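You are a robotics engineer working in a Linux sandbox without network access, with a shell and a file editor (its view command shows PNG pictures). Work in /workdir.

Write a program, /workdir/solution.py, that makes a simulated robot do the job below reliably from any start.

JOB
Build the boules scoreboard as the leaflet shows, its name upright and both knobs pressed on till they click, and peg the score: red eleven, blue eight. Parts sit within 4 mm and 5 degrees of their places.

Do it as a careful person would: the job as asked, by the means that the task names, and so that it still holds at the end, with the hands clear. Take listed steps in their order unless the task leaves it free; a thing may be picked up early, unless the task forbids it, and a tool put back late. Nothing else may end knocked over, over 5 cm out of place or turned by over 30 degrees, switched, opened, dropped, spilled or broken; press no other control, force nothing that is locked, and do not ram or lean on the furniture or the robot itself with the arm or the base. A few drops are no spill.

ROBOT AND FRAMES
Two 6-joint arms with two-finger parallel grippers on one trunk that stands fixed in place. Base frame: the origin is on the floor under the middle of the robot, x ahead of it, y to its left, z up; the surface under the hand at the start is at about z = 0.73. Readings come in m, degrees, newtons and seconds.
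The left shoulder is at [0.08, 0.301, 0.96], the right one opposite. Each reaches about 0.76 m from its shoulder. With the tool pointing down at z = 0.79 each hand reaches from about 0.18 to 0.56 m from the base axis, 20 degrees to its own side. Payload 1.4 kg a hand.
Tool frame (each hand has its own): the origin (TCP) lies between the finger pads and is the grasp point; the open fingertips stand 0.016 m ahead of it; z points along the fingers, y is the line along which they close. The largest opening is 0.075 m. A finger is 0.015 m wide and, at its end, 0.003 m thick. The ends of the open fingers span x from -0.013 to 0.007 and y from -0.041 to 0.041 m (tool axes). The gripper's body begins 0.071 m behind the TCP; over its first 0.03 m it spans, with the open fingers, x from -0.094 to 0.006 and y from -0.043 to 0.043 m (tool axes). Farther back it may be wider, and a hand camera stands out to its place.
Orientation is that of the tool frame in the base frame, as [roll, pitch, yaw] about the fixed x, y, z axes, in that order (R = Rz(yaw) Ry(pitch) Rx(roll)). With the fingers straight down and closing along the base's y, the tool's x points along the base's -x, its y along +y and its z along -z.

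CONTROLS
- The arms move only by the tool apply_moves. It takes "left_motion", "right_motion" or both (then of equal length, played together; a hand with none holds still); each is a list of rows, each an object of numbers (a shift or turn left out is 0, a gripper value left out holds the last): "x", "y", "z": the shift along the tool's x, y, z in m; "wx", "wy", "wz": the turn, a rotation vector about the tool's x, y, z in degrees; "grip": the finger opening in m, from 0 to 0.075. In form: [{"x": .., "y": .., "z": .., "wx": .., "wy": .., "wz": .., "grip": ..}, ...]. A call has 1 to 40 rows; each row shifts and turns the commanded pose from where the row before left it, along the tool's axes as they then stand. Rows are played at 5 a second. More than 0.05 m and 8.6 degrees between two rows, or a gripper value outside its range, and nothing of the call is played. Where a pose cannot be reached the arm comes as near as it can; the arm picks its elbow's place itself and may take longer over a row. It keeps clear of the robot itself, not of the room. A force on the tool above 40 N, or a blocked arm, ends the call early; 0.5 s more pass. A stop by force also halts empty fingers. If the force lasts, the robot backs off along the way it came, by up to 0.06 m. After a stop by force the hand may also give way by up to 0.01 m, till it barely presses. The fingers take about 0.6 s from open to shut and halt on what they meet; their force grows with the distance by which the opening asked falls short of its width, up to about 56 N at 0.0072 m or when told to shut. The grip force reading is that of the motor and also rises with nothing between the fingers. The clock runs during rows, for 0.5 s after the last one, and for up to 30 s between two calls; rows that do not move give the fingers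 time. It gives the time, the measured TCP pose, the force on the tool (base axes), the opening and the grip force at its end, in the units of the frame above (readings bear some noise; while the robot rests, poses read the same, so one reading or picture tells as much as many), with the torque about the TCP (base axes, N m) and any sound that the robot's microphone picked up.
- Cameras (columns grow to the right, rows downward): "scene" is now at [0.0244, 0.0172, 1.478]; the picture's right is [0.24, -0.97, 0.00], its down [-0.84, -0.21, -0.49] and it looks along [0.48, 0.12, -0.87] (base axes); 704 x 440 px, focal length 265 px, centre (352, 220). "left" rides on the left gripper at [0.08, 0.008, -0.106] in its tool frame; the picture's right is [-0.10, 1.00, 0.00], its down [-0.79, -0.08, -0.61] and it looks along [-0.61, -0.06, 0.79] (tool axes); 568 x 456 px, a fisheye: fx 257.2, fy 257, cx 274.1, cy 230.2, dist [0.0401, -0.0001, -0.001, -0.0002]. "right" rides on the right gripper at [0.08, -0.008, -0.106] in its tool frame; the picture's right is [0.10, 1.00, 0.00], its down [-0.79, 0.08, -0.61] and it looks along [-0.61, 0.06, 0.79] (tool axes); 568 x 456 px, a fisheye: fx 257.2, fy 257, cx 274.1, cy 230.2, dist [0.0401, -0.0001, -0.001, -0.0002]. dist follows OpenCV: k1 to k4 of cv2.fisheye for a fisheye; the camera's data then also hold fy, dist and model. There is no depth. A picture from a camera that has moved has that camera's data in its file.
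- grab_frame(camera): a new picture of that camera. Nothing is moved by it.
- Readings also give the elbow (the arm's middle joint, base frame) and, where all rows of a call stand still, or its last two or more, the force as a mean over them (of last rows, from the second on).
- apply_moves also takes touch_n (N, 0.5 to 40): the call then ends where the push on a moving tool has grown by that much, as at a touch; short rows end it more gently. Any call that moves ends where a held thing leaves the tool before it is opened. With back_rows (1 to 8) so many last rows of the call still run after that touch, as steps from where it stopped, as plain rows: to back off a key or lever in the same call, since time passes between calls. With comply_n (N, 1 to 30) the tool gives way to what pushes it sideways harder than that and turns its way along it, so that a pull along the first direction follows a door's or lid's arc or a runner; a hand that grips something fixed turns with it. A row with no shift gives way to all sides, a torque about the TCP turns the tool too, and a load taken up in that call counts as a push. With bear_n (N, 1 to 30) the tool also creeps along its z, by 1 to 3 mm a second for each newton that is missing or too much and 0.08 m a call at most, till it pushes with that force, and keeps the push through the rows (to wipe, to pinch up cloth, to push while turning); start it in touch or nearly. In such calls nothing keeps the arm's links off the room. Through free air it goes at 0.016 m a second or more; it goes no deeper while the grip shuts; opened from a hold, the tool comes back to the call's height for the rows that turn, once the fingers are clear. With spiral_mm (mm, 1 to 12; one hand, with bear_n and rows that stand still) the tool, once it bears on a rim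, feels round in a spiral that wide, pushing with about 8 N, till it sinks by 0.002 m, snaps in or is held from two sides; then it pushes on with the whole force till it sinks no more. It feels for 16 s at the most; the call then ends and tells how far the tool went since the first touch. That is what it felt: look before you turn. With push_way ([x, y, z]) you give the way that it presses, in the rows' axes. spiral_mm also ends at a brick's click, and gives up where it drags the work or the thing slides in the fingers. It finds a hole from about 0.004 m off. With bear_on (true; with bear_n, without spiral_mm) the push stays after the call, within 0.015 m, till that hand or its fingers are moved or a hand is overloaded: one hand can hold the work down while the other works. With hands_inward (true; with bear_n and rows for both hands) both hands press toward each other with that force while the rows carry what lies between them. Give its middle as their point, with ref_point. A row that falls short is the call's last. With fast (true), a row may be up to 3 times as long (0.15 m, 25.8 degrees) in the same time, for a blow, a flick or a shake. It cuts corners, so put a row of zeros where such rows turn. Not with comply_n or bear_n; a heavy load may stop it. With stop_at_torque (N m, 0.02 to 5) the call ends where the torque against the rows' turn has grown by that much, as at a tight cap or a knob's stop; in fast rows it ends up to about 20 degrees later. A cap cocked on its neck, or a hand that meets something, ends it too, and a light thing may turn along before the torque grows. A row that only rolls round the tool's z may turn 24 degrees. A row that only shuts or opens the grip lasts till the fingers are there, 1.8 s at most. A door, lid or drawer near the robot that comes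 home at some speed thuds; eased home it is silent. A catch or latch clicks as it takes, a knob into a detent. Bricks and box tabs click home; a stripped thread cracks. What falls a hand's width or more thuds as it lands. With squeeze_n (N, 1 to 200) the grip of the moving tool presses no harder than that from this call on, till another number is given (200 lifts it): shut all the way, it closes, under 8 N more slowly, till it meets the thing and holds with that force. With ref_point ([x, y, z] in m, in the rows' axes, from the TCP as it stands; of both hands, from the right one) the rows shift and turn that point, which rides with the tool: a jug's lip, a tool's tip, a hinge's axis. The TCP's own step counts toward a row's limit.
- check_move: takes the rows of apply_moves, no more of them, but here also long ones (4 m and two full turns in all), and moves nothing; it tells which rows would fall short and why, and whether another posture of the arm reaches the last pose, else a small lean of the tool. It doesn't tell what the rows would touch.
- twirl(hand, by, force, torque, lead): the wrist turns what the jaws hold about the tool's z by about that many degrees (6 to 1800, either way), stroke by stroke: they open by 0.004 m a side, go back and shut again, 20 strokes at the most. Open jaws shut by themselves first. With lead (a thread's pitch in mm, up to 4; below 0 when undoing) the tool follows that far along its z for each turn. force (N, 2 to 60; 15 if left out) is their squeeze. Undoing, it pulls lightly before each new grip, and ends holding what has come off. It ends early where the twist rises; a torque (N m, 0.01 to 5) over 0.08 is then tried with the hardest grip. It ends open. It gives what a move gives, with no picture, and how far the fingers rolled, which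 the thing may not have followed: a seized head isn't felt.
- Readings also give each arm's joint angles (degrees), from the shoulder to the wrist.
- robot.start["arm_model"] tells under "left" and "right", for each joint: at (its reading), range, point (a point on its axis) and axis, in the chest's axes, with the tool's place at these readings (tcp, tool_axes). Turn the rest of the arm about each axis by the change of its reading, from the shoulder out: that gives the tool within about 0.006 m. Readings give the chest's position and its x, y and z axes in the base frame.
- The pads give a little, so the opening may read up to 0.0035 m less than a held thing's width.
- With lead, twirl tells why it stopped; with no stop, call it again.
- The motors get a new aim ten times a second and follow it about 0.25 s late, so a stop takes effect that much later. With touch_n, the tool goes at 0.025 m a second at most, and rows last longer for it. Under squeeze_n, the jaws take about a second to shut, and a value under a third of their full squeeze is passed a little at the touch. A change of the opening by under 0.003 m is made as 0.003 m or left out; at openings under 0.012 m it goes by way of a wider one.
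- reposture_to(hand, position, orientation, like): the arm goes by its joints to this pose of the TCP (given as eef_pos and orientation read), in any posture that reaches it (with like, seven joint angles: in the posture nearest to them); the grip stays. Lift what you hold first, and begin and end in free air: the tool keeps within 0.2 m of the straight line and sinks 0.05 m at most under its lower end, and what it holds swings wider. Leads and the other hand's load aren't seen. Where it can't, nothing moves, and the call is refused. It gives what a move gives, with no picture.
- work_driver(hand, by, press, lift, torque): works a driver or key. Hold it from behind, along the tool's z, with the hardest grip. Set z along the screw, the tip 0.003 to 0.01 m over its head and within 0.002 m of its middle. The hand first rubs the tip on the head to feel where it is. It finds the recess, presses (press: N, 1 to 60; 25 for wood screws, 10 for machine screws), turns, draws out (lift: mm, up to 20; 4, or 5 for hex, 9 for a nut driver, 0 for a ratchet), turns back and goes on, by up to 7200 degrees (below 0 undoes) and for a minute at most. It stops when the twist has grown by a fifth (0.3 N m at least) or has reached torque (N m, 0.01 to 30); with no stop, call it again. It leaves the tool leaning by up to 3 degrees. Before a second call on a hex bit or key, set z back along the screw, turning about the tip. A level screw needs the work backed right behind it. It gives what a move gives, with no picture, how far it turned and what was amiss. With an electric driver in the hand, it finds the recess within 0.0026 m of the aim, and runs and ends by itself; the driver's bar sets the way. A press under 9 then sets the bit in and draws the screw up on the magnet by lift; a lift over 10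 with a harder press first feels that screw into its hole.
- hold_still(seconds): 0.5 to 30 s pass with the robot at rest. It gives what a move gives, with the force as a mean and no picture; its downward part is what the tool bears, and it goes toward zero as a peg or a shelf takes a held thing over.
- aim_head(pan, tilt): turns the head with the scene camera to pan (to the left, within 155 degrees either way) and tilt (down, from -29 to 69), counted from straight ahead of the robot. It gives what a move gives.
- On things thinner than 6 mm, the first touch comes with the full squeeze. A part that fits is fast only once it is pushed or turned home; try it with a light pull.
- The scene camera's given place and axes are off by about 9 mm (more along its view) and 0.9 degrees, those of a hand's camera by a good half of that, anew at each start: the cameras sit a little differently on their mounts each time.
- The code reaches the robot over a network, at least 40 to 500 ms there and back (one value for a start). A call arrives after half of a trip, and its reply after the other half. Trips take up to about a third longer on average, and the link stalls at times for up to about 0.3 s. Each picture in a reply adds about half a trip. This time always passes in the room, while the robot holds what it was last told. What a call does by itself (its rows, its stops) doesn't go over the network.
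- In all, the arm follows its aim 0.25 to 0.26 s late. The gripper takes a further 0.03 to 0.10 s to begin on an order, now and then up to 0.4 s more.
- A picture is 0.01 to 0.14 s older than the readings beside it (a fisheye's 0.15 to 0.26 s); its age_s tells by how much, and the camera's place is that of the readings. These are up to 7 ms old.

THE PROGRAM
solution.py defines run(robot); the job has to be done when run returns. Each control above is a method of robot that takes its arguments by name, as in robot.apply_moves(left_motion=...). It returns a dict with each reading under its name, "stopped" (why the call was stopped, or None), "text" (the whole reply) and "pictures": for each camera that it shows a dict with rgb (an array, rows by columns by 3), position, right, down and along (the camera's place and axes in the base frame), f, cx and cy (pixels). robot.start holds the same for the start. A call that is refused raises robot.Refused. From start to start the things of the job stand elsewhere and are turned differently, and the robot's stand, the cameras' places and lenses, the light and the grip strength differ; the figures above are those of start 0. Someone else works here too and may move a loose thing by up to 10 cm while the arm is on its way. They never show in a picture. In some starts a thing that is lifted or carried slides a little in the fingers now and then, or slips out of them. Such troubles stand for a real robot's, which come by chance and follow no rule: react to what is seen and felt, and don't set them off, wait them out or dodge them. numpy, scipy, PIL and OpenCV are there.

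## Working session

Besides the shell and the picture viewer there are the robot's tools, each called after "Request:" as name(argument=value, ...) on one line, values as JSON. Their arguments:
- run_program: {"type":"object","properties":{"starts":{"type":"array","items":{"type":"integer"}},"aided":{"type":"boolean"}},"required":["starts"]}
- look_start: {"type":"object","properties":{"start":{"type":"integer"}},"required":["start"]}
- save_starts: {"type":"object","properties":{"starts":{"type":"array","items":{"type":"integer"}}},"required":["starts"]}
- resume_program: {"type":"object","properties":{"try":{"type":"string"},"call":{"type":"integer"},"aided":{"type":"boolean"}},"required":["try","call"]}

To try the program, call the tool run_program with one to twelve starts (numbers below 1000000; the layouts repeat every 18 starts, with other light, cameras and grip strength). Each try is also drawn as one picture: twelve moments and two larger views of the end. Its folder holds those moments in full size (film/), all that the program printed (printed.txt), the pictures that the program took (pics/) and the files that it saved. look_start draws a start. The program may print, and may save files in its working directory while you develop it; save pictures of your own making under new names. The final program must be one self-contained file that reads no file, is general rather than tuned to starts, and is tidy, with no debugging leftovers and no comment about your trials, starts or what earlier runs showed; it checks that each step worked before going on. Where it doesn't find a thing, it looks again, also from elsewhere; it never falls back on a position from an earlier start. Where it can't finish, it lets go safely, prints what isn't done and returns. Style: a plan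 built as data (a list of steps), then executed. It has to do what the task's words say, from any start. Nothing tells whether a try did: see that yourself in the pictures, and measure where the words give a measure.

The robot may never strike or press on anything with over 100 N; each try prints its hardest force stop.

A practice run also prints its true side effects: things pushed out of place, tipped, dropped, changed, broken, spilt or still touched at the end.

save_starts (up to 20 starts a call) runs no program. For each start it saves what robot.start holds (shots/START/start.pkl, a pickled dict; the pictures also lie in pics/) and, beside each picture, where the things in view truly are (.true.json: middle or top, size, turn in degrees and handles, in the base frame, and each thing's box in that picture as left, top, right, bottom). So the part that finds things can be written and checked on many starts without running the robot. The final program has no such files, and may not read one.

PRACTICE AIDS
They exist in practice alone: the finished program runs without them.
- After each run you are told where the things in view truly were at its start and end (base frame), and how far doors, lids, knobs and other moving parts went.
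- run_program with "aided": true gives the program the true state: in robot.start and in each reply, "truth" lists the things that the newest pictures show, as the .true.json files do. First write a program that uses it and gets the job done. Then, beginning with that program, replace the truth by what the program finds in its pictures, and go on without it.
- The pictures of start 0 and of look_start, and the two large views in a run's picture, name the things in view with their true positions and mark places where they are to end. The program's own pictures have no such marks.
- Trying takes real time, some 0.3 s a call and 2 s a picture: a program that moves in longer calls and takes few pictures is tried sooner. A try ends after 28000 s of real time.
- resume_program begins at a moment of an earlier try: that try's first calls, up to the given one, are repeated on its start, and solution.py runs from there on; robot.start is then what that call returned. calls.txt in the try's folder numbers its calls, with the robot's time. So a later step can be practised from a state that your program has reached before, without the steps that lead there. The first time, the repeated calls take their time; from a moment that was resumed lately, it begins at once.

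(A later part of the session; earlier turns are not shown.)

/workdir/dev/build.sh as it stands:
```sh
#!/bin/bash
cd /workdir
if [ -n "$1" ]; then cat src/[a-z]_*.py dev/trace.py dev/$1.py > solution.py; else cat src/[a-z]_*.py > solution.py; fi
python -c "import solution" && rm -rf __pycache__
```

```bash
cd /workdir; cat src/f_paths.py; cat dev/fake.py
```

```text
# ---------------------------------------------------------------- paths and moves

STRIDE = np.array([7, 7, 6, 4, 3, 2]) * MM      # about how far a degree of each joint moves the hand


def blocks_of(solids, grow=0.0):
    return [(T, low - grow, high + grow) for shape, T in solids for low, high in shape.blocks]


class Space:
    """What an arm has to keep clear of: the table, some things, the robot and perhaps the other arm."""

    def __init__(self, arm, gap, things, other=None, load=None):
        self.arm, self.spheres = arm, hand_spheres(gap)
        if load:
            spheres = load.shape.spheres()
            self.spheres = np.vstack([self.spheres, np.c_[apply(load.rel, spheres[:, :3]), 1.2 * spheres[:, 3]]])
        self.blocks = blocks_of([(thing.shape, thing.pose) for thing in things]) + blocks_of(other.solids() if other else [], 0.012)

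    def gaps(self, q, tips_down=False):
        """The least gaps to the things and the table; with tips_down the fingers may just touch the table."""
        centres, radii = self.arm.spheres(q, self.spheres)
        heights = centres[..., 2] - radii - TABLE
        if tips_down:
            heights[(radii < 0.006) & (heights > -0.0005)] = 1.0
        radii = radii + 0.003 * (radii > 0.018)
        return np.minimum(heights.min(-1) - 0.003, distances(centres, radii, self.blocks))

    def freedom(self, q):
        """Above 0 where the arm is off its joints' limits, the trunk and itself."""
        centres, radii = self.arm.spheres(q, hand_spheres(OPEN)[::2], as_read=True)
        trunk = distances(centres[..., 8:, :], radii[8:], blocks_of([(TRUNK, np.eye(4))]))
        own = norm(centres[..., 11:, None, :] - centres[..., None, :5, :], axis=-1) - radii[11:, None] - radii[:5]
        limits = self.arm.chain.slack(q + self.arm.joints.q - self.arm.q)
        return np.minimum(np.minimum(trunk - 0.008, own.min((-1, -2)) - 0.004), (limits - 2) * 0.003)

    def excess(self, q, margin):
        return np.minimum(self.gaps(q) - margin, self.freedom(q))

    def _waypoints(self, ends, count, random):
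        """Joint angles near the ends and between them: some with the hand shifted, some with the arm drawn in."""
        q = ends[0] + np.clip(random.uniform(-0.4, 1.4, (count, 1)), 0, 1) * (ends[1] - ends[0])
        sizes, normal, uniform = random.uniform(0.05, 1, (count, 1)), random.normal, random.uniform
        steps = normal(size=(count, 3)) * 0.05 + uniform(0, 0.25, (count, 1)) * Z
        shifted = self.arm.angles(move(sizes * steps) @ self.arm.pose(q) @ move(-sizes * uniform(0, 0.15, (count, 1)) * Z))
        tucked = np.c_[q[:, 0], uniform(-30, 10, count), uniform(70, 120, count), uniform(20, 70, count), np.full(count, 90), q[:, 5]]
        return np.vstack([shifted, q + sizes * (tucked - q)]) + np.tile(sizes, (2, 1)) * normal(size=(2 * count, 6)) * (5, 3, 3, 8, 10, 12)

    def route(self, start, goal, random):
        """The corners of a clear way in joint angles, with the widest of some margins that there is a way for."""
        ends = np.array([start, goal])

        def length(*way):
            return norm(np.diff(way, axis=0) * STRIDE, axis=1).sum() + 0.05 * len(way)

        def clear(a, b):
            q = np.linspace(a, b, int(norm((b - a) * STRIDE) / 0.008) + 2)
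            # Where an end is tight, the way has to widen from there.
            needed = (tight + 0.15 * norm((q[:, None] - ends) * STRIDE, axis=-1)).min(1)
            return (self.excess(q, margin) > np.minimum(needed, 0)).all()

        def cut(way):
            far = next((k for k in range(len(way) - 1, 1, -1) if clear(way[0], way[k])), 1)
            return way if len(way) < 3 else way[:1] + cut(way[far:])

        for margin, count in ((0.025, 50), (0.015, 80), (0.008, 250)):
            tight = self.excess(ends, margin) - 0.002
            if clear(start, goal):
                return ends
            nodes, trees, found = self._waypoints(ends, count, random), ([[start]], [[goal]]), []
            for node in random.permutation(nodes[self.excess(nodes, margin) > 0]):
                ways = [next((way + [node] for way in sorted(tree, key=lambda way: length(way[-1], node))[:2] if clear(way[-1], node)), None)
                        for tree in trees]
                if all(ways):
                    found.append(cut(ways[0] + ways[1][-2::-1]))
                    if len(found) == 5:
                        break
                else:
                    for tree, way in zip(trees, ways):
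                        tree += [way] if way else []
            if found:
                return min(found, key=lambda way: length(*way))
        raise NoWay("no clear way")


def eased(distance, degrees, pace):
    """The shares of a way that start and end gently; pace 1 is the fastest."""
    count = math.ceil(max(distance / 0.036, degrees / 6.2, 1e-6) / pace * math.pi / 2 + 0.5)
    return (1 - np.cos(np.linspace(0, math.pi, count + 1)[1:])) / 2


class Mover:
    """Moves the arms through the world."""

    def __init__(self, world):
        self.world, self.random = world, np.random.default_rng(1)

    def other(self, arm):
        return self.world.arms[arm is self.world.arms[0]]

    def space(self, arm):
        return Space(arm, arm.gap, [thing for thing in self.world.known() if thing is not arm.load], self.other(arm), arm.load)

    def play(self, arm, orders):
        """Sends commands to an arm; the last reply."""
        steps = arm.rows(orders)
        for k in range(0, len(steps), 40):
            rows, orders = zip(*steps[k:k + 40])
            reply = self.world.call("apply_moves", **{arm.hand + "_motion": list(rows)})
            arm.order = orders[-1]
            if reply["stopped"] or "out of reach" in reply["text"]:
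                arm.order = arm.joints.q
                raise Trouble(reply["stopped"] or "out of reach")
        return reply

    def fingers(self, arm, gap, **options):
        reply = self.world.call("apply_moves", **{arm.hand + "_motion": [{"grip": float(min(gap, OPEN))}]}, **options)
        if reply["stopped"] or "out of reach" in reply["text"]:
            arm.order = arm.joints.q
        return reply

    def travel(self, arm, goal):
        """Goes to joint angles round all that is in the way."""
        if norm((goal - arm.q) * STRIDE) < 0.012:
            return
        pace = 1.0 if not arm.load else 0.4 if arm.load.kind is KINDS["foot"] else 0.65
        ends, path = self.space(arm).route(arm.q, goal, self.random), []
        for a, b in zip(ends, ends[1:]):
            poses = arm.pose(np.linspace(a, b, 11))
            path += [a + (b - a) * share for share in eased(*10 * np.max(apart(poses[1:], poses[:-1]), 1), pace)]
        arm.trim = np.zeros(6)
        self.play(arm, arm.orders(path))

    def straight(self, arm, pose, pace):
        path = arm.angles(between(arm.tool.pose, pose, eased(*apart(arm.tool.pose, pose), pace)))
        if arm.chain.slack(path).min() < -4:
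            raise Trouble("out of reach")
        return path

    def glide(self, arm, pose, pace=0.25):
        """Goes straight to a pose of the tool."""
        self.play(arm, arm.orders(self.straight(arm, pose, pace)))

    def approach(self, arm, pose, tolerance):
        """Glides to a pose, and drives on those joints that friction has left short."""
        ways = np.sign(arm.angles(pose) - arm.q)
        self.glide(arm, pose)
        for _ in range(3):
            if apart(pose, arm.tool.pose)[0] < tolerance:
                break
            errors = np.clip(arm.angles(pose) - arm.q, -1, 1)
            arm.trim, ways = arm.trim + 0.6 * errors * (np.sign(errors) == ways), np.sign(errors)
            self.glide(arm, pose)

    def settle(self, arm, pose, tolerance, point=(0, 0, 0)):
        """Brings a point of the tool to where a pose puts it, in free air; a dying tremble frees the joints of their friction."""
        tremble = np.linspace(3, 0, 12)[:, None] * (-1) ** np.arange(12)[:, None] * arm.friction(arm.q)
        for gain in (0.7, 0.5, 0.3):
            miss = norm(apply(pose, point) - apply(arm.tool.pose, point))
            if miss < tolerance and apart(pose, arm.tool.pose)[1] < 0.3 + 0.3 * tolerance / MM:
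                break
            orders = arm.orders(self.straight(arm, pose, 0.25), rubs=False)
            self.play(arm, np.vstack([orders, orders[-1] + tremble]))
            arm.trim = arm.trim + gain * np.clip(arm.angles(pose) - arm.q, -2, 2)

    def stir(self, arm, pose, point, way, force, radius, sway):
        """Bears on a point of the tool along a way, while it circles round its place and the tool sways about it (degrees: tilt, spin)."""
        time = np.arange(24) + self.random.uniform(0, 100)
        swell = np.interp(np.arange(24), [0, 14, 20, 23], [0.4, 1, 1, 0.2])
        centre, sideways = apply(pose, point), circle(way, 1)[0]
        offsets, tilts = (turn(way, time * rate)[:, :3, :3] @ sideways * swell[:, None] for rate in (45, -33))
        spins = swell * np.sin(time * 1.25)
        sways = np.array([twist(np.r_[0, 0, 0, np.radians(sway[0] * tilt + sway[1] * spin * way)]) for tilt, spin in zip(tilts, spins)])
        path = arm.angles(move(centre + radius * offsets) @ sways @ move(-centre) @ pose)
        self.play(arm, arm.orders(path) + ramp(np.arange(1, 25), 0, 4)[:, None] * arm.strain(path[0], force * way, point))

    def relax(self, arm):
        """Lets whatever the hand touches take its load, and stops pressing on it."""
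        arm.burden, arm.trim = 0.0, np.zeros(6)
        self.play(arm, np.linspace(arm.order, arm.joints.q, 3 + int(np.abs(arm.order - arm.joints.q).max() / 3))[1:])

    def park(self, arm):
        self.travel(arm, arm.polar(80, 0.2, 0.99, 10))

    def viewpoints(self, arm, point, distance, space):
        """Joint angles at which an arm's camera has a point in clear view past its fingers, and the camera's poses."""
        count, uniform = 2500, self.random.uniform
        axes = hand_axes(heading(point - arm.chain.base) + uniform(-60, 60, count), uniform(-25, 85, count), uniform(-70, 70, count))
        sight = unit(np.c_[uniform(-0.4, 0.4, count), uniform(-0.65, -0.1, count), np.ones(count)]) * distance * uniform(0.8, 1.6, (count, 1))
        q = arm.angles(move(point) @ axes @ move(-apply(arm.camera.rel, sight)))
        q = q[arm.chain.slack(q) > 6]
        q = q[space.excess(q, 0.03) > 0]
        return q, arm.pose(q) @ arm.camera.rel

    def observe(self, arm, points, across, avoid=()):
        """Brings an arm's camera to see some points, looking across the line of sight from another place."""
        space, centre = self.space(arm), np.mean(points, 0)
        space.blocks += blocks_of(avoid, 0.005)
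        q, cameras = self.viewpoints(arm, centre, 0.17 + 0.4 * norm(points[-1] - points[0]), space)
        seen, eyes = apply(inv(cameras), points), cameras[:, :3, 3]
        sights = unit(centre - eyes)
        scores = ramp(angle(seen, Z), 46, 36).min(1) * ramp(seen[..., 1] / seen[..., 2], 0.3, 0).min(1) / norm(seen, axis=-1).max(1)
        scores *= (norm(np.cross(sights, unit(centre - across)), axis=1) + 0.4) * ramp(-sights[:, 2], -0.3, 0.35) * ramp(-sights[:, 2], 1.4, 0.7)
        probes = np.vstack([point + 0.008 * circle(Z, 6) + 0.004 * Z for point in points])
        best = np.argsort(-scores)[:60]
        scores = [scores[k] * (0.1 + np.mean(~self.world.hides(eyes[k], probes, [self.other(arm).load]))) for k in best]
        for k in best[np.argsort(scores)[::-1][:3]]:
            try:
                return self.travel(arm, q[k])
            except NoWay:
                continue
"""A kinematic stand-in: perfect arms, no pictures. Tests the planning."""
from w import *
import traceback
class FakeRobot:
    class Refused(Exception): pass
    def __init__(s,start):
        s.start=start; s.cmd={h:read_pose(start,h) for h in HANDS}; s.gap={h:OPEN for h in HANDS}; s.width=0; s.t=0
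    def reply(s):
        r={'stopped':None,'text':'','clock':s.t}
        for h in HANDS:
            r[h+'_eef_pos']=s.cmd[h][:3,3]; r[h+'_orientation']=Rotation.from_matrix(s.cmd[h][:3,:3]).as_euler('xyz',degrees=True); r[h+'_finger_gap']=s.gap[h]; r[h+'_gripper_force']=0; r[h+'_force']=np.zeros(3)
        return r
    def apply_moves(s,**k):
        for h in HANDS:
            for row in k.get(h+'_motion',[]):
                v=[row.get(n,0) for n in ('x','y','z','wx','wy','wz')]
                assert norm(v[:3])<=0.05 and norm(v[3:])<=8.6, v
                s.cmd[h]=s.cmd[h]@twist(np.r_[v[:3],np.radians(v[3:])]); s.t+=0.2
                if 'grip' in row: s.gap[h]=row['grip'] or s.width
        s.t+=0.5
        return s.reply()
    def hold_still(s,seconds): s.t+=seconds; return s.reply()
def fake_job(i,jog=None):
    w=ideal(i); r=FakeRobot(w.robot.start); w.robot=r; Arm.FRICTION=np.full(6,1e-6); Arm.STIFFNESS=np.full(6,1e4)
    job=Job.__new__(Job); Mover.__init__(job,w); job.things=w.things; job.table=None; job.log=[]; job.__dict__.update(getattr(Job,'FRESH',{}))
    for a in w.arms: a.read(r.reply())
    if not w.things['leaflet'].known: w.things['leaflet'].rel=shift(0.7,0.25,.73)@turn(Z,-90)@shift(y=-.096); w.things['leaflet'].known=True
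    def look(*c): r.t+=1; job.looks+=len(c); return []
    job.looks=0; job.look=look
    take=job.take
    def take2(body,leg): r.width=leg.grip.width; job.log.append(body.name[0]+body.name.split()[-1][:2]+':'+leg.arm.hand[0]); return take(body,leg)
    job.take=take2
    def enter(f): job.glide(f.arm,f.aim(f.short)); return True
    job.enter=enter; job.press=lambda f:None
    return job
def site(job,i):
    f='/tmp/site%d.pkl'%i
    if os.path.exists(f) and not os.environ.get('SITE'): job.table.site=pickle.load(open(f,'rb'))
    else: job.table.choose_site(); pickle.dump(job.table.site,open(f,'wb'))
    job.random=job.table.random=np.random.default_rng(2)
_route=Space.route
def route(s,a,b,r):
    try: return _route(s,a,b,r)
    except NoWay:
        E=np.array([a,b]); print('noway',s.arm.hand,E.round(),s.arm.pose(E)[:,:3,3],'gaps',s.gaps(E),'free',s.freedom(E),flush=True); globals().update(NW=(s,a,b)); raise
Space.route=route
def go(i):
    job=fake_job(i); w=job.world; t0=time.time(); out=''
    try:
        for a in w.arms:
            job.play(a,a.orders(np.linspace(a.q,a.polar(-a.chain.side*heading(a.tool.pose[:3,3]-a.chain.base),0.2,0.99,10),20))); job.park(a)
        job.table=Table(w,job.random); site(job,i); S=job.table.site; out+='(%.2f %.2f) %.0f %.0fs '%(*S[:2,3],heading(S[:3,0]),time.time()-t0)
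        job.clear_site()
        for n in SEATS: job.bring(n)
    except Trouble as e: out+=' FAIL %r in %s '%(e,[f.name for f in traceback.extract_tb(e.__traceback__)][1:])
    return '%d: %s n=%d %s | robot %.0fs pics %d cpu %.0fs'%(i,out,len(job.log),' '.join(job.log),w.robot.t,job.looks,time.time()-t0)
if __name__=='__main__':
    from multiprocessing import Pool
    for o in Pool(2).imap(go,[int(a) for a in sys.argv[1:]] or range(18)): print(o,flush=True)
```

```bash
cd /workdir; cat src/c_picture.py src/d_world.py; cat dev/w.py
```

```text
# ---------------------------------------------------------------- pictures

# A stuff's colour against the table's: hue and its spread in degrees, least and usual saturation.
COLOURS = {"wood": (39, 12, 0.1, 0.32), "red": (2, 11, 0.25, 0.6), "blue": (-141, 20, 0.2, 0.5),
           "yellow": (53, 7, 0.35, 0.7), "orange": (27, 6, 0.5, 0.8), "brown": (27, 14, 0.06, 0.2)}
SHADES = {"hole": -2.5, "dark": -2.5, "steel": -3.0, "white": 5.0}


def ramp(value, low, high):
    return np.clip((value - low) / (high - low), 0, 1)


def sample(image, pixels):
    pixels = np.ascontiguousarray(pixels, np.float32)
    return cv2.remap(image, pixels, None, cv2.INTER_LINEAR, borderMode=cv2.BORDER_REPLICATE)


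class Picture:
    """One picture with its lens, and maps of how much each pixel looks like each stuff."""

    def __init__(self, data):
        self.rgb = np.asarray(data["rgb"], np.float32)[..., :3]
        self.size = np.array(self.rgb.shape[1::-1])
        self.f = np.array([data["f"], data.get("fy", data["f"])], float)
        self.centre = np.array([data["cx"], data["cy"]], float)
        self.bend = np.r_[data["dist"][::-1], 1.0] if data.get("model") == "fisheye" else None
        self.given = frame([data["right"], data["down"], data["along"]], data["position"])
        self.tone = np.log(cv2.GaussianBlur(self.rgb, (0, 0), 0.6) + 12)
        self.white = np.zeros(3, np.float32)
        self.maps = {}

    def project(self, points):
        r = np.maximum(np.hypot(points[..., 0], points[..., 1]), 1e-9)
        t = np.minimum(np.arctan2(r, points[..., 2]), 1.5)
        out = np.tan(t) if self.bend is None else t * np.polyval(self.bend, t * t)
        return points[..., :2] * (out / r)[..., None] * self.f + self.centre

    def shows(self, pixels):
        inside = ((pixels > 3) & (pixels < self.size - 4)).all(-1)
        return inside if self.bend is None else inside & (norm(pixels - self.centre, axis=-1) < 275)

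    def balance(self, table_pixels):
        """Takes the table's colour for grey."""
        self.white = np.median(sample(self.tone, table_pixels[None])[0], axis=0)

    def likeness(self, cue):
        if cue not in self.maps:
            tone = self.tone - self.white
            a, b = tone[..., 0] - (tone[..., 1] + tone[..., 2]) / 2, (tone[..., 1] - tone[..., 2]) * math.sqrt(0.75)
            if cue in COLOURS:
                hue, spread, least, usual = COLOURS[cue]
                off = wrap(np.degrees(np.arctan2(b, a)) - hue)
                like = ramp(np.hypot(a, b), least, usual) * ramp(np.abs(off), 2 * spread, spread)
            elif cue == "plain":
                like = ramp(np.hypot(a, b), 0.25, 0.12) * ramp(tone.max(-1), -1.3, -0.9)
            else:
                like = SHADES[cue] * (tone.min(-1) if cue == "white" else tone.max(-1))
            self.maps[cue] = like.astype(np.float32)
        return self.maps[cue]

    def _slopes(self, cue, blur):
        """Steps across a blurred map; without a cue, the tensor of the colours' steps."""
        if (cue, blur) not in self.maps:
            image = cv2.GaussianBlur(self.likeness(cue) if cue else self.tone, (0, 0), blur) * (blur / 3)
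            x, y = cv2.Sobel(image, -1, 1, 0), cv2.Sobel(image, -1, 0, 1)
            self.maps[cue, blur] = np.dstack([x, y] if cue else [(x * x).mean(-1), (x * y).mean(-1), (y * y).mean(-1)])
        return self.maps[cue, blur]

    def evidence(self, pixels, normals, cues, blur):
        """How well blurred edges fit each of many outlines, point by point."""
        nx, ny = normals.T.astype(np.float32)
        xx, xy, yy = np.moveaxis(sample(self._slopes(None, blur), pixels), -1, 0)
        across = np.maximum(xx * nx * nx + 2 * xy * nx * ny + yy * ny * ny, 0)
        score = 0.4 * np.tanh((np.sqrt(across) - np.sqrt(np.maximum(xx + yy - across, 0))) / 0.25)
        for cue in set(cues) - {0}:
            k = cues == cue
            step = sample(self._slopes(CUES[cue], blur), pixels[:, k])
            score[:, k] += 0.6 * np.tanh(-(step[..., 0] * nx[k] + step[..., 1] * ny[k]) / 0.7)
        return score

    def peaks(self, pixels, normals, cues, reach):
        """Edges near points, along their normals: offsets in pixels, and weights that are 0 where there is none."""
        s = span(reach + 2, 0.5)
        along = normals[:, ::-1] * (-1, 1)
        line = pixels[:, None] + s[:, None] * normals[:, None]
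        profile = sum(cv2.remap(self.rgb, (line + a * along[:, None]).astype(np.float32), None, cv2.INTER_CUBIC,
                                borderMode=cv2.BORDER_REPLICATE) for a in (-1.2, 0, 1.2)) / 3
        slope = norm(profile[:, 5:-3] - profile[:, 3:-5], axis=-1)
        a, b, c = slope[:, :-2], slope[:, 1:-1], slope[:, 2:]
        offsets = s[5:-5] + 0.25 * (a - c) / np.minimum(a - 2 * b + c, -1e-6)
        tone = np.log(np.maximum(profile, 0) + 12)
        weights = ((b > a) & (b >= c)) * ramp(norm(tone[:, 7:-3] - tone[:, 3:-7], axis=-1), 0.05, 0.25)
        for cue in set(cues) - {0}:
            k = cues == cue
            like = sample(self.likeness(CUES[cue]), line[k])
            step = like[:, 1:-9] - like[:, 9:-1]
            weights[k] *= np.clip(1.5 * step + (0.1 if CUES[cue] == "hole" else 0.4), 0.25 * (CUES[cue] != "hole"), 1)
        return np.where(weights > 0, offsets, 0), weights


# ---------------------------------------------------------------- the filter

def spread(mm, degrees, axes=np.eye(4)):
    """A pose's covariance from its spreads along and about some axes."""
    R = np.kron(np.eye(2), axes[:3, :3])
    sigma = np.r_[np.broadcast_to(mm, 3) * MM, np.radians(np.broadcast_to(degrees, 3))]
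    return R * sigma ** 2 @ R.T


def adjoint(T):
    A = np.kron(np.eye(2), T[:3, :3])
    A[:3, 3:] = np.cross(T[:3, 3], T[:3, :3].T).T
    return A


class Filter:
    """A Kalman filter on the errors of all its members."""

    def __init__(self):
        self.members, self.P = [], np.zeros((0, 0))

    def enrol(self, member, covariance):
        n = len(self.P)
        self.members.append(member)
        self.P = np.pad(self.P, (0, len(covariance)))
        self.P[n:, n:] = covariance
        return slice(n, len(self.P))

    def fade(self, index, keep, noise):
        self.P[index] *= keep
        self.P[:, index] *= keep
        self.P[index, index] += noise

    def update(self, G, H, b):
        """Takes in the information H and b about G times the errors."""
        PG = self.P @ G.T
        gain = PG @ np.linalg.inv(np.eye(len(H)) + H @ G @ PG)
        self.P -= gain @ H @ PG.T
        self.P = (self.P + self.P.T) / 2
        for member in self.members:
            member.correct(gain[member.index] @ b)


class Frame:
    """A pose that rides on its parent, known only so well."""

    def __init__(self, kalman, parent=None, rel=np.eye(4), covariance=np.zeros((6, 6))):
        self.kalman, self.parent, self.rel = kalman, parent, rel
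        self.index = kalman.enrol(self, covariance)

    @property
    def pose(self):
        return self.parent.pose @ self.rel if self.parent else self.rel

    def jacobian(self):
        J = self.parent.jacobian() if self.parent else np.zeros((6, len(self.kalman.P)))
        J[:, self.index] = adjoint(self.pose)
        return J

    def correct(self, error):
        self.rel = self.rel @ twist(error)

    def settle(self, parent, rel, covariance):
        self.parent, self.rel = parent, rel
        self.kalman.fade(self.index, 0.0, covariance)

    def loosen(self, covariance):
        self.kalman.fade(self.index, 1.0, covariance)


class Joints:
    """Where an arm truly is, given its readings: a shifted base, and joints with offsets, sag, play and drift."""
    OFFSET, SAG, SLUMP = [0.8, 0.7, 0.8, 2.8, 1.6, 2.1], [0, 2, 2, 4, 4, 2], [0, 0, 0, 0.12, 0.15, 0.1]
    PLAY, DRIFT = [0.12, 0.03, 0.03, 0.06, 0.08, 0.1], [0.06, 0.06, 0.06, 0.1, 0.12, 0.1]

    def __init__(self, kalman, chain, q):
        self.kalman, self.chain = kalman, chain
        sigma = np.r_[[0.005] * 3, self.OFFSET, self.SAG, self.SLUMP, self.PLAY, self.DRIFT]
        # The readings are nearly right about the fingertips' place, so the base's shift undoes most of the offsets there.
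        tie = np.eye(len(sigma))
        tie[:3, 4:8] = -chain.jacobian(q)[:3, 1:5]
        self.index = kalman.enrol(self, tie * sigma ** 2 @ tie.T)
        self.values, self.way, self.q = np.zeros(len(sigma)), np.zeros(6), q
        self.read(q)

    def _terms(self, q):
        J = self.chain.jacobian(q)
        weight = self.chain.pose(q)[:3, :3] @ (-0.035, 0, -0.1)
        lever = -np.degrees(J[2] + np.cross(J[3:].T, weight)[:, 2])
        return np.hstack([np.diag(v) for v in (np.ones(6), lever, np.tanh(lever / 0.01), -self.way, np.ones(6))])

    def read(self, q):
        keep = math.exp(-norm(q - self.q) / 40)
        self.values[-6:] *= keep
        self.kalman.fade(slice(self.index.stop - 6, self.index.stop), keep, (1 - keep ** 2) * np.diag(self.DRIFT) ** 2)
        self.way = np.clip(self.way + (q - self.q) / 0.15, -1, 1)
        self.q, self.terms = q, self._terms(q)
        self.correct(0.0)

    def correct(self, error):
        self.values = self.values + error
        self.true = self.q + self.terms @ self.values[3:]
        self.pose = move(self.values[:3]) @ self.chain.pose(self.true)

    def jacobian(self):
        J = np.zeros((6, len(self.kalman.P)))
        J[:, self.index] = np.hstack([np.eye(6, 3), adjoint(move(self.pose[:3, 3])) @ self.chain.jacobian(self.true) @ self.terms])
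        return J

    def reading_for(self, true):
        return true - self._terms(true) @ self.values[3:]


class Body(Frame):
    """A thing with a shape; known tells whether its pose can be trusted."""

    def __init__(self, kalman, name, kind):
        super().__init__(kalman)
        self.name, self.kind, self.shape = name, kind, kind.shape
        self.known, self.fits = False, []

    @property
    def centre(self):
        return apply(self.pose, self.shape.middle)

    def rides_on(self, other):
        return self is other or (isinstance(self.parent, Body) and self.parent.rides_on(other))


GOOD = 0.4


@dataclass
class Fit:
    """How a body's edges matched a picture: its shift from the guess, and the information about that."""
    shift: np.ndarray
    H: np.ndarray
    b: np.ndarray
    quality: float
    length: float
    surprise: float

    @property
    def merit(self):
        """Above 0 where the picture speaks for the body being there."""
        return (self.quality - GOOD) * math.sqrt(min(self.length, 400))


class View:
    """A picture, taken by a camera of the filter, in which bodies are matched."""

    def __init__(self, world, camera, data):
        self.world, self.camera, self.picture = world, camera, Picture(data)
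        x, y = grid(np.arange(0.25, 0.65, 0.01), np.arange(-0.4, 0.7, 0.01))
        table = np.c_[x, y, np.full(len(x), TABLE)]
        table = table[self.sees(table)]
        if len(table) > 150:
            self.picture.balance(self.pixels(table))
            world.whites[camera] = self.picture.white
        self.picture.white = world.whites.get(camera, self.picture.white)

    def pixels(self, points):
        return self.picture.project(apply(inv(self.camera.pose), points))

    def sees(self, points, but=()):
        seen = self.picture.shows(self.pixels(points))
        seen[seen] = ~self.world.hides(self.camera.pose[:3, 3], points[seen], but)
        return seen

    def _outline(self, body, M):
        """The rows of a body's outline that show when its pose in the camera is M."""
        eye = inv(M)[:3, 3]
        rows = body.shape.outline(eye)
        rows = rows[~body.shape.hides(eye, rows[:, :3], -0.0006)]
        if not body.shape.solids:
            return rows[self.picture.shows(self.picture.project(apply(M, rows[:, :3])))]
        return rows[self.sees(apply(self.camera.pose @ M, rows[:, :3]), [body])]

    def _edges(self, rows, M):
        """Pixels, normals, pixel lengths and the pixels' Jacobians by the body's pose."""
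        points = rows[:, :3]
        pixels = self.picture.project(apply(M, points))
        slope = np.stack([self.picture.project(apply(M, points + 1e-5 * axis)) - pixels for axis in np.eye(3)], -1) / 1e-5
        along, out = (slope @ rows[:, 5:8, None])[..., 0], (slope @ rows[:, 8:11, None])[..., 0]
        normals = unit(along)[:, ::-1] * (-1, 1)
        normals *= np.where((normals * out).sum(1) < 0, -1, 1)[:, None]
        return pixels, normals, norm(along, axis=1) * rows[:, 4], np.concatenate([slope, np.cross(points[:, None], slope)], -1)

    def _seek(self, rows, M, S):
        """The shift, within the covariance S, at which an outline best fits the blurred picture."""
        rows = rows[::1 + len(rows) // 110]
        pixels, normals, lengths, J = self._edges(rows, M)
        values, vectors = np.linalg.eigh(S)
        root = vectors * np.sqrt(np.maximum(values, 0))
        _, sways, ways = np.linalg.svd((J @ root).reshape(-1, 6) / math.sqrt(len(rows)), full_matrices=False)
        root, weights = root @ ways.T, np.minimum(lengths, 6)
        if sways[0] < 1.0:
            return np.zeros(6)
        size = norm(pixels.std(0))
        blurs = [b for b in (6.0, 3.0, 1.5) if b < min(sways[0], size / 2)] + [1.0]
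        random = np.random.default_rng(0)
        z = random.normal(size=(int(np.clip(40 * np.maximum(sways / blurs[0], 1).prod(), 400, 6000)), 6)) * 1.4 * np.minimum(sways, 1)
        for blur in blurs:
            for _ in range(2):
                moved = pixels + (z @ (J @ root).reshape(-1, 6).T).reshape(len(z), -1, 2)
                score = self.picture.evidence(moved, normals, rows[:, 3].astype(int), blur) @ weights / weights.sum()
                best = z[np.argsort(0.005 * (z * z).sum(1) - score)[:30]]
                z = np.vstack([best, np.repeat(best, 15, 0) + random.normal(size=(450, 6)) * np.minimum(0.6 * blur / sways, 0.4)])
        return root @ best[0]

    def match(self, body, pose, S):
        """Fits a body, guessed at a pose with the covariance S against the camera, to the picture's edges."""
        guess = inv(self.camera.pose) @ pose
        rows = self._outline(body, guess)
        if len(rows) < 10:
            return None
        x = self._seek(rows, guess, S)
        for reach, widths in ((4, (1.6, 1.2, 0.9)), (2.5, (0.9, 0.7, 0.6)), (2, (0.6, 0.5))):
            M = guess @ twist(x)
            rows = rows if reach < 2.5 else self._outline(body, M)
            if len(rows) < 10:
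                return None
            pixels, normals, lengths, J = self._edges(rows, M)
            A = (normals[:, None] @ J)[:, 0]
            scale = norm(A[:, :3], axis=1) * MM
            offsets, strengths = self.picture.peaks(pixels, normals, rows[:, 3].astype(int), reach)
            offsets, lengths = offsets + (A @ x)[:, None], np.minimum(lengths, 4)
            for width in widths:
                near = strengths * np.exp(-0.5 * ((offsets - (A @ x)[:, None]) / np.hypot(width, 0.25 * scale)[:, None]) ** 2)
                found = near.sum(1)
                weights = lengths / 4 * found / (found + 0.3)
                weights *= min(1.0, 20 / max(weights.sum(), 1e-6)) / ((0.6 * width) ** 2 + (0.2 * scale) ** 2)
                H, b = A.T @ (A * weights[:, None]), A.T @ (weights * (near * offsets).sum(1) / (found + 1e-9))
                pull = np.linalg.solve(np.eye(6) + H @ S, b)
                x = S @ pull
        lengths = lengths * (rows[:, 3] > 0)
        return Fit(x, H, b, float(near.max(1) @ lengths / (lengths.sum() + 5)), float(lengths.sum()), float(pull @ x))

    def coupling(self, body):
        """How the filter's errors shift a body against the camera."""
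        return adjoint(inv(body.pose)) @ (body.jacobian() - self.camera.jacobian())

    def fit(self, body, extra=0.0):
        G = self.coupling(body)
        return self.match(body, body.pose, G @ self.world.kalman.P @ G.T + extra)
import os
os.environ['OMP_NUM_THREADS']=os.environ['OPENBLAS_NUM_THREADS']='1'
from lib import *
cv2.setNumThreads(1)
for f in sorted(glob.glob('/workdir/src/[a-z]_*.py')): exec(compile(open(f).read(),f,'exec'))
def lying(x,y,yaw,z,c,cx=0): return shift(x,y,z)@turn(Z,yaw)@turn(X,-90)@shift(x=-cx,z=-c)
def place(t):
    n=t['name']; x,y,z=t['centre']; yaw=t['yaw']
    if n=='red score post': return 'red',lying(x,y,yaw,.739,.0885,.003)
    if n=='blue score post': return 'blue',lying(x,y,yaw,.739,.0885,-.003)
    if n=='score peg': return 'peg',lying(x,y,yaw,.737,-.001)
    if 'leaflet' in n: return 'leaflet',shift(x,y,.73)@turn(Z,yaw)@shift(y=-.096)
    k={'scoreboard foot':'foot','name bar':'bar','ball knob':'knob','slate holder':'holder','slate':'slate','chalk stick':'chalk','jack ball':'jack'}.get(n)
    return k,shift(x,y,t['foot_top_z'][0]+.015*(k=='jack'))@turn(Z,yaw)
def overlay(v,bodies=None,sc=2,crop=None,up=True):
    im=cv2.resize(v.picture.rgb.astype(np.uint8),None,fx=sc,fy=sc,interpolation=cv2.INTER_CUBIC)
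    for b in v.world.known() if bodies is None else bodies:
        M=inv(v.camera.pose)@b.pose; rows=v._outline(b,M)
        for a,c in zip(v.picture.project(apply(M,rows[:,:3])),rows[:,3]):
            cv2.circle(im,(int(((a[0]+0.5)*sc-0.5)*8),int(((a[1]+0.5)*sc-0.5)*8)),5,(0,255,0) if c else (0,255,255),-1,cv2.LINE_AA,3)
    if crop: im=im[int(crop[1]*sc):int(crop[3]*sc),int(crop[0]*sc):int(crop[2]*sc)]
    return im[::-1,::-1].copy() if v.picture.bend is not None and up else im
class Stub:
    def __init__(s,start): s.start=start
def truth_world(i):
    start,P,T=survey(i); w=World(Stub(start)); free=dict(w.things)
    for t in sorted(T,key=lambda t:t['name']!='slate holder'):
        k,p=place(t); n=[n for n in free if PARTS[n]==k][0]; b=free.pop(n)
        if b.parent is None: w.lay(b,p,spread((1,1,.1),(.05,.05,.7)))
        b.known=True
    return w,P,T
def replay(i,hook):
    w,P,T=truth_world(i)
    for cam,p,r in P:
        for a in w.arms: a.read(r)
        v=View(w,w.cameras[cam],p); w.track(v); hook(w,cam,v)
    return w
def rect(v,T,xr,yr,res,step=0.02):
    xs=np.arange(xr[0],xr[1],res); ys=np.arange(yr[1],yr[0],-res)
    G=np.stack(list(np.meshgrid(xs,ys))+[np.zeros((len(ys),len(xs)))],-1)
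    im=Image.fromarray(cv2.remap(v.picture.rgb,v.pixels(apply(T,G.reshape(-1,3))).reshape(len(ys),-1,2).astype(np.float32),None,cv2.INTER_CUBIC).clip(0,255).astype(np.uint8)); d=ImageDraw.Draw(im)
    for x in np.arange(np.ceil(xr[0]/step),xr[1]/step)*step:
        u=(x-xr[0])/res; d.text((u+1,0),'%d'%round(x*1000),fill=(255,0,255))
        for y in np.arange(np.ceil(yr[0]/step),yr[1]/step)*step:
            t=(yr[1]-y)/res; d.line([u-2,t,u+2,t],fill=(0,255,0)); d.line([u,t-2,u,t+2],fill=(0,255,0))
    for y in np.arange(np.ceil(yr[0]/step),yr[1]/step)*step: d.text((0,(yr[1]-y)/res-5),'%d'%round(y*1000),fill=(255,0,255))
    return im
def ideal(i):
    w,P,T=truth_world(i)
    for arm in w.arms: arm.joints.values[:]=0; arm.tool.rel=np.eye(4); arm.joints.correct(0)
    for n in IN_HOLDER: w.things[n].known=True
    return w
STATES={}
def calls(run):
    """(n, name, kw, reply) and the last note before"""
    L=load(f'/workdir/runs/{run}/log.pkl'); out=[None]; notes={}
    for n,a,r in L[1:]:
        if n=='note': (STATES.setdefault(run,{}) if a[0]=='state' else notes)[len(out)-1]=a
        else: out.append((n,a,r))
    return L[0][2],out,notes
def joint_log(run,hand):
    st,C,_=calls(run); ch=Chain(st,hand); cmd=read_pose(st,hand); out={}
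    for k,c in enumerate(C):
        if c is None or c[0] not in('apply_moves','hold_still') or 'refused' in c[2]: continue
        rows=c[1].get(hand+'_motion',[]); path=[]
        for row in rows:
            v=[row.get(n,0) for n in ('x','y','z','wx','wy','wz')]; cmd=cmd@twist(np.r_[v[:3],np.radians(v[3:])]); path.append(ch.angles(cmd))
        if c[2]['stopped'] and rows: cmd=read_pose(c[2],hand)
        out[k]=dict(order=ch.angles(cmd),q=ch.angles(read_pose(c[2],hand)),rows=len(rows),path=path,t=c[2]['clock'],F=np.r_[c[2][hand+'_force'],c[2][hand+'_moment']],ja=c[2][hand+'_joint angles'])
    return ch,out
def pic(c):
    cam=c[1]['camera']; p=dict(c[2]['pictures'][cam]); p['rgb']=cv2.imdecode(p['rgb'],1); return p
def restore(run,k,cache={}):
    """world as after the look that ended with call k; views of that look"""
    if run not in cache: cache[run]=calls(run)
    st,C,N=cache[run]
    k=min(j for j in N if j>=k and N[j][0]=='look'); _,cams,S=N[k]
    class W0(World):
        def track(s,v): pass
    w=W0(Stub(st)); del W0.track
    last=[c[2] for c in C[1:k+1] if 'left_eef_pos' in c[2]][-1]
    for a in w.arms:
        a.read(last); a.joints.true=S['q'][a.hand]; a.tool.parent=None; a.tool.rel=S['tools'][a.hand]
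    for n,c in w.cameras.items(): c.parent=None; c.rel=S['cameras'][n]
    for n,b in w.things.items(): b.parent=None; b.rel,b.known=S['things'][n][:2]
    return w,[View(w,w.cameras[c[1]['camera']],pic(c)) for c in C[k-len(cams)+1:k+1]]
def zoom(v,point,half=60,sc=4,lines=True,bodies=None):
    c=v.pixels(np.array([point]))[0]; H,W=v.picture.rgb.shape[:2]
    x=int(np.clip(c[0],half,W-half)); y=int(np.clip(c[1],half,H-half))
    return overlay(v,bodies if lines else [],sc,(x-half,y-half,x+half,y+half))
class Replay:
    class Refused(Exception): pass
    def __init__(s,st,C): s.start,s.C,s.n=st,C,0
    def __getattr__(s,name):
        def call(**k):
            s.n+=1; c=s.C[s.n]; assert c[0]==name,(s.n,c[0],name)
            return dict(c[2],pictures={c[1]['camera']:pic(c)}) if name=='grab_frame' else c[2]
        return call
def revive(run,k,cache={}):
    """a Job as it was before the look that holds call k (or the next one); job.cams names that look's cameras"""
    if run not in cache: cache[run]=calls(run)
    st,C,N=cache[run]; SS=STATES[run]
    k=min(j for j in SS if j+1+len(SS[j][1])>=k); _,cams,S=SS[k]
    track=World.track; World.track=lambda s,v:None
    job=Job(Replay(st,C)); World.track=track; w=job.world; w.robot.n=k; job.cams=cams; M=w.kalman.members
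    n=len(S['P']); 
    for m,d in zip(M,S['members']):
        if isinstance(m,Joints): m.values,m.way,m.q=d; m.terms=m._terms(m.q); m.correct(0.0)
        else:
            m.parent=None if d[0] is None else M[d[0]]; m.rel=d[1]
            if d[2] is not None: m.known=d[2]
    w.kalman.P=S['P'].copy(); w.whites={w.cameras[n]:v for n,v in S['whites'].items() if v is not None}
    for a,(l,b,g),gap in zip(w.arms,S['loads'],S['gaps']): a.load,a.burden,a.grip,a.gap=(w.things[l] if l else None),b,g,gap
    if S['site'] is not None: job.table=Table(w,job.random); job.table.site=S['site']
    return job
def onward(job,run):
    """moves a revived job on to its next look; False at the end"""
    w=job.world; r=w.robot; SS=STATES[run]; later=[j for j in SS if j>=r.n]
    if not later: return False
    k=min(later); _,job.cams,S=SS[k]; M=w.kalman.members; ev=list(S['events'])
    while True:
        while ev and ev[0][0]<=r.n:
            _,name,par,rel,cov=ev.pop(0); w.things[name].settle(None if par is None else M[par],rel,cov)
        if r.n>=k: break
        r.n+=1; rep=r.C[r.n][2]
        if 'left_eef_pos' in rep:
            for a in w.arms: a.read(rep)
    for m,d in zip(M,S['members']):
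        if isinstance(m,Body): m.known=d[2]
    for a,(l,b,g) in zip(w.arms,S['loads']): a.load,a.burden,a.grip=(w.things[l] if l else None),b,g
    return True
def verbose():
    f=World._follow
    def g(s,v,b):
        n=len(b.fits); P=b.pose; c=v.camera.pose; f(s,v,b)
        if len(b.fits)>n:
            t=b.fits[-1]; print('  %-11s q %.2f len %3.0f surprise %4.1f shift'%(b.name,t.quality,t.length,t.surprise),(P[:3,:3]@t.shift[:3]*1e3).round(1),np.degrees(P[:3,:3]@t.shift[3:]).round(1),'cam moved',((v.camera.pose-c)[:3,3]*1e3).round(1))
    World._follow=g
```

View /workdir/start0/pics/000_scene.png

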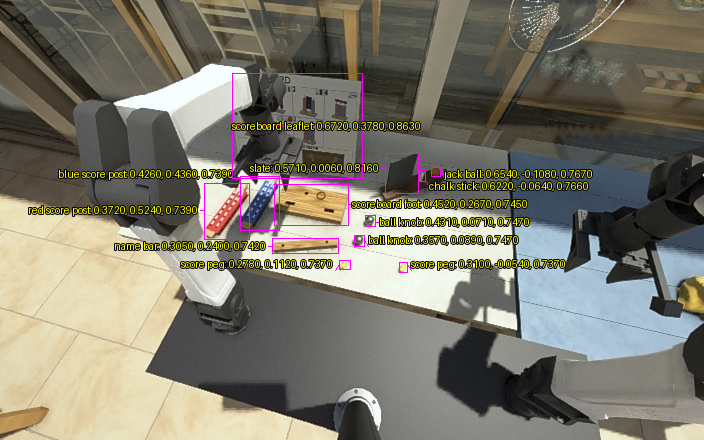

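```bash
cd /workdir; dev/build.sh x1; ls runs
```

```text
002_start1
003_start1
004_start1
005_start0
005_start2
006_start1
006_start3
006_start4
006_start5
006_start6
006_start7
006_start8
006_start9
007_start10
007_start11
007_start12
007_start13
007_start14
007_start15
007_start16
007_start17
008_start1
008_start2
008_start3
009_start12
009_start6
010_start12
010_start6
011_start12
011_start2
011_start6
011_start9
012_start1
012_start12
012_start14
012_start2
012_start6
012_start9
```

Request:
run_program(starts=[2,9,12,16], aided=true)

```text
start 2: the program ran to its end; ended at 1253 s after 425 calls; force stops 0; side effects: score red knob is still touched; picture: runs/013_start2/film.png
truly, at the start (base frame, m): scoreboard foot middle [0.412, 0.149, 0.745], turned -94.0 degrees; red score post middle [0.504, 0.474, 0.739], turned -101.0 degrees; score peg middle [0.328, -0.08, 0.737], turned -84.0 degrees; blue score post middle [0.36, 0.351, 0.739], turned -110.0 degrees; score peg middle [0.393, -0.162, 0.737], turned -110.0 degrees; slate middle [0.489, -0.061, 0.816], turned -88.0 degrees; chalk stick middle [0.492, -0.148, 0.766], turned -88.0 degrees; jack ball middle [0.493, -0.202, 0.767], turned -88.0 degrees; name bar middle [0.282, 0.174, 0.742], turned 108.0 degrees; ball knob middle [0.532, 0.06, 0.747], turned -18.0 degrees; ball knob middle [0.421, -0.028, 0.747], turned -78.0 degrees; slate holder middle [0.491, -0.116, 0.743], turned -88.0 degrees; scoreboard leaflet middle [0.715, 0.088, 0.863], turned -94.0 degrees
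truly, at the end (base frame, m): scoreboard foot middle [0.454, 0.206, 0.745], turned -149.0 degrees; red score post middle [0.519, 0.219, 0.846], turned -149.0 degrees; score peg middle [0.328, -0.08, 0.737], turned -84.0 degrees; blue score post middle [0.412, 0.156, 0.846], turned -149.0 degrees; score peg middle [0.393, -0.162, 0.737], turned -110.0 degrees; slate middle [0.465, 0.188, 0.836], turned 30.0 degrees; name bar middle [0.466, 0.188, 0.933], turned -149.0 degrees; ball knob middle [0.519, 0.222, 0.976], turned 137.0 degrees; ball knob middle [0.421, -0.028, 0.747], turned -78.0 degrees; scoreboard leaflet middle [0.715, 0.088, 0.863], turned -94.0 degrees; slate holder middle [0.491, -0.116, 0.743], turned -88.0 degrees
first knob first knob has moved
first knob first knob won't go in

start 9: the program ran to its end; ended at 1433 s after 461 calls; force stops 0; side effects: score blue knob is still touched; picture: runs/013_start9/film.png
truly, at the start (base frame, m): scoreboard foot middle [0.382, 0.001, 0.745], turned -91.0 degrees; red score post middle [0.387, 0.334, 0.739], turned -95.0 degrees; score peg middle [0.261, -0.171, 0.737], turned -89.0 degrees; blue score post middle [0.334, 0.249, 0.739], turned -86.0 degrees; score peg middle [0.255, -0.212, 0.737], turned -88.0 degrees; slate middle [0.547, -0.216, 0.816], turned -119.0 degrees; chalk stick middle [0.505, -0.292, 0.766], turned -119.0 degrees; jack ball middle [0.479, -0.339, 0.767], turned -119.0 degrees; name bar middle [0.43, 0.18, 0.742], turned 174.0 degrees; ball knob middle [0.239, -0.119, 0.747], turned -152.0 degrees; ball knob middle [0.32, -0.188, 0.747], turned 132.0 degrees; slate holder middle [0.52, -0.264, 0.743], turned -119.0 degrees; scoreboard leaflet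 middle [0.667, 0.203, 0.863], turned -88.0 degrees
truly, at the end (base frame, m): scoreboard foot middle [0.419, -0.03, 0.745], turned -140.0 degrees; red score post middle [0.481, -0.007, 0.846], turned -140.0 degrees; score peg middle [0.261, -0.171, 0.737], turned -89.0 degrees; blue score post middle [0.387, -0.087, 0.847], turned -140.0 degrees; score peg middle [0.255, -0.212, 0.737], turned -88.0 degrees; slate middle [0.435, -0.046, 0.836], turned -140.0 degrees; chalk stick middle [0.505, -0.292, 0.766], turned -119.0 degrees; jack ball middle [0.478, -0.339, 0.767], turned -119.0 degrees; name bar middle [0.434, -0.047, 0.933], turned -140.0 degrees; ball knob middle [0.483, -0.005, 0.962], turned 144.0 degrees; ball knob middle [0.388, -0.097, 0.968], turned -33.0 degrees; slate holder middle [0.52, -0.264, 0.743], turned -119.0 degrees; scoreboard leaflet middle [0.667, 0.203, 0.863], turned -88.0 degrees
second knob stopped in row 3 (right hand): the arm was blocked; the commanded pose is now the measured one

start 12: the program ran to its end; ended at 1508 s after 569 calls; force stops 0; side effects: none; picture: runs/013_start12/film.png
truly, at the start (base frame, m): scoreboard foot middle [0.426, 0.209, 0.745], turned -70.0 degrees; red score post middle [0.367, 0.489, 0.739], turned -79.0 degrees; score peg middle [0.268, 0.044, 0.737], turned -104.0 degrees; blue score post middle [0.4, 0.384, 0.739], turned -91.0 degrees; score peg middle [0.336, -0.093, 0.737], turned -64.0 degrees; slate middle [0.52, -0.077, 0.816], turned -83.0 degrees; chalk stick middle [0.53, -0.163, 0.766], turned -83.0 degrees; jack ball middle [0.537, -0.217, 0.767], turned -83.0 degrees; name bar middle [0.264, 0.173, 0.742], turned 89.0 degrees; ball knob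 middle [0.393, -0.029, 0.747], turned 151.0 degrees; ball knob middle [0.399, -0.126, 0.747], turned 101.0 degrees; slate holder middle [0.526, -0.131, 0.743], turned -83.0 degrees
truly, at the end (base frame, m): scoreboard foot middle [0.473, 0.192, 0.745], turned -61.0 degrees; red score post middle [0.462, 0.257, 0.846], turned -61.0 degrees; score peg middle [0.455, 0.244, 0.876], turned -64.0 degrees; blue score post middle [0.523, 0.149, 0.846], turned -61.0 degrees; score peg middle [0.508, 0.149, 0.855], turned -56.0 degrees; slate middle [0.493, 0.202, 0.836], turned -60.0 degrees; chalk stick middle [0.446, 0.141, 0.762], turned -50.0 degrees; jack ball middle [0.438, 0.201, 0.771], turned -61.0 degrees; name bar middle [0.493, 0.203, 0.933], turned 120.0 degrees; ball knob middle [0.525, 0.146, 0.962], turned 152.0 degrees; ball knob middle [0.461, 0.26, 0.962], turned 146.0 degrees; slate holder middle [0.526, -0.13, 0.743], turned -83.0 degrees; scoreboard leaflet middle [0.685, 0.287, 0.863], turned -78.0 degrees

start 16: the program ran to its end; ended at 1451 s after 581 calls; force stops 0; side effects: none; picture: runs/013_start16/film.png
truly, at the start (base frame, m): scoreboard foot middle [0.469, 0.066, 0.745], turned 177.0 degrees; red score post middle [0.454, 0.468, 0.739], turned -120.0 degrees; score peg middle [0.351, -0.075, 0.737], turned -127.0 degrees; blue score post middle [0.503, 0.347, 0.739], turned -89.0 degrees; score peg middle [0.265, -0.093, 0.737], turned -103.0 degrees; slate middle [0.554, -0.122, 0.816], turned -104.0 degrees; chalk stick middle [0.532, -0.206, 0.766], turned -104.0 degrees; jack ball middle [0.518, -0.258, 0.767], turned -104.0 degrees; name bar middle [0.405, 0.222, 0.742], turned 41.0 degrees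; ball knob middle [0.359, -0.224, 0.747], turned -80.0 degrees; ball knob middle [0.303, 0.114, 0.747], turned -97.0 degrees; slate holder middle [0.54, -0.175, 0.743], turned -104.0 degrees; scoreboard leaflet middle [0.733, 0.154, 0.863], turned -89.0 degrees
truly, at the end (base frame, m): scoreboard foot middle [0.476, 0.027, 0.745], turned -130.0 degrees; red score post middle [0.533, 0.06, 0.846], turned -130.0 degrees; score peg middle [0.52, 0.062, 0.876], turned -128.0 degrees; blue score post middle [0.453, -0.035, 0.846], turned -130.0 degrees; score peg middle [0.449, -0.023, 0.856], turned -128.0 degrees; slate middle [0.494, 0.014, 0.836], turned -130.0 degrees; chalk stick middle [0.44, 0.024, 0.767], turned -85.0 degrees; jack ball middle [0.472, 0.063, 0.771], turned -126.0 degrees; name bar middle [0.493, 0.012, 0.933], turned 50.0 degrees; ball knob middle [0.535, 0.062, 0.962], turned -45.0 degrees; ball knob middle [0.451, -0.037, 0.962], turned -136.0 degrees; slate holder middle [0.539, -0.174, 0.743], turned -104.0 degrees; scoreboard leaflet middle [0.733, 0.154, 0.863], turned -89.0 degrees
```

View /workdir/runs/013_start12/film.png

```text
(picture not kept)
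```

```bash
cd /workdir; ls runs/013_start12 runs/013_start12/film; grep -n 'bring\|REPLY\|!' runs/013_start12/trace.txt | grep -v 'joints allow' | grep -v look | cut -c1-150
```

```text
runs/013_start12:
calls.txt
film
film.png
log.pkl
pics
printed.txt
solution.py
trace.txt

runs/013_start12/film:
00_0s.png
01_41s.png
02_120s.png
03_173s.png
04_247s.png
05_357s.png
06_451s.png
07_625s.png
08_880s.png
09_1107s.png
10_1298s.png
11_1508s.png
18:  16   45  143  bring foot
41:  44  137  256  bring red post
73:  88  248  456  bring blue post
102: 128  347  607  bring slate
142: 181  485  813  bring name bar
174: 227  603  970  bring first knob
208: 272  721 1138      REPLY None ['heard: snap']
215: 278  727 1146  bring second knob
243: 320  839 1308      REPLY None ['heard: snap']
250: 326  846 1323  bring chalk
296: 386 1034 1693  bring jack
323: 430 1153 1829  bring first peg
370: 499 1334 2066  bring second peg
```

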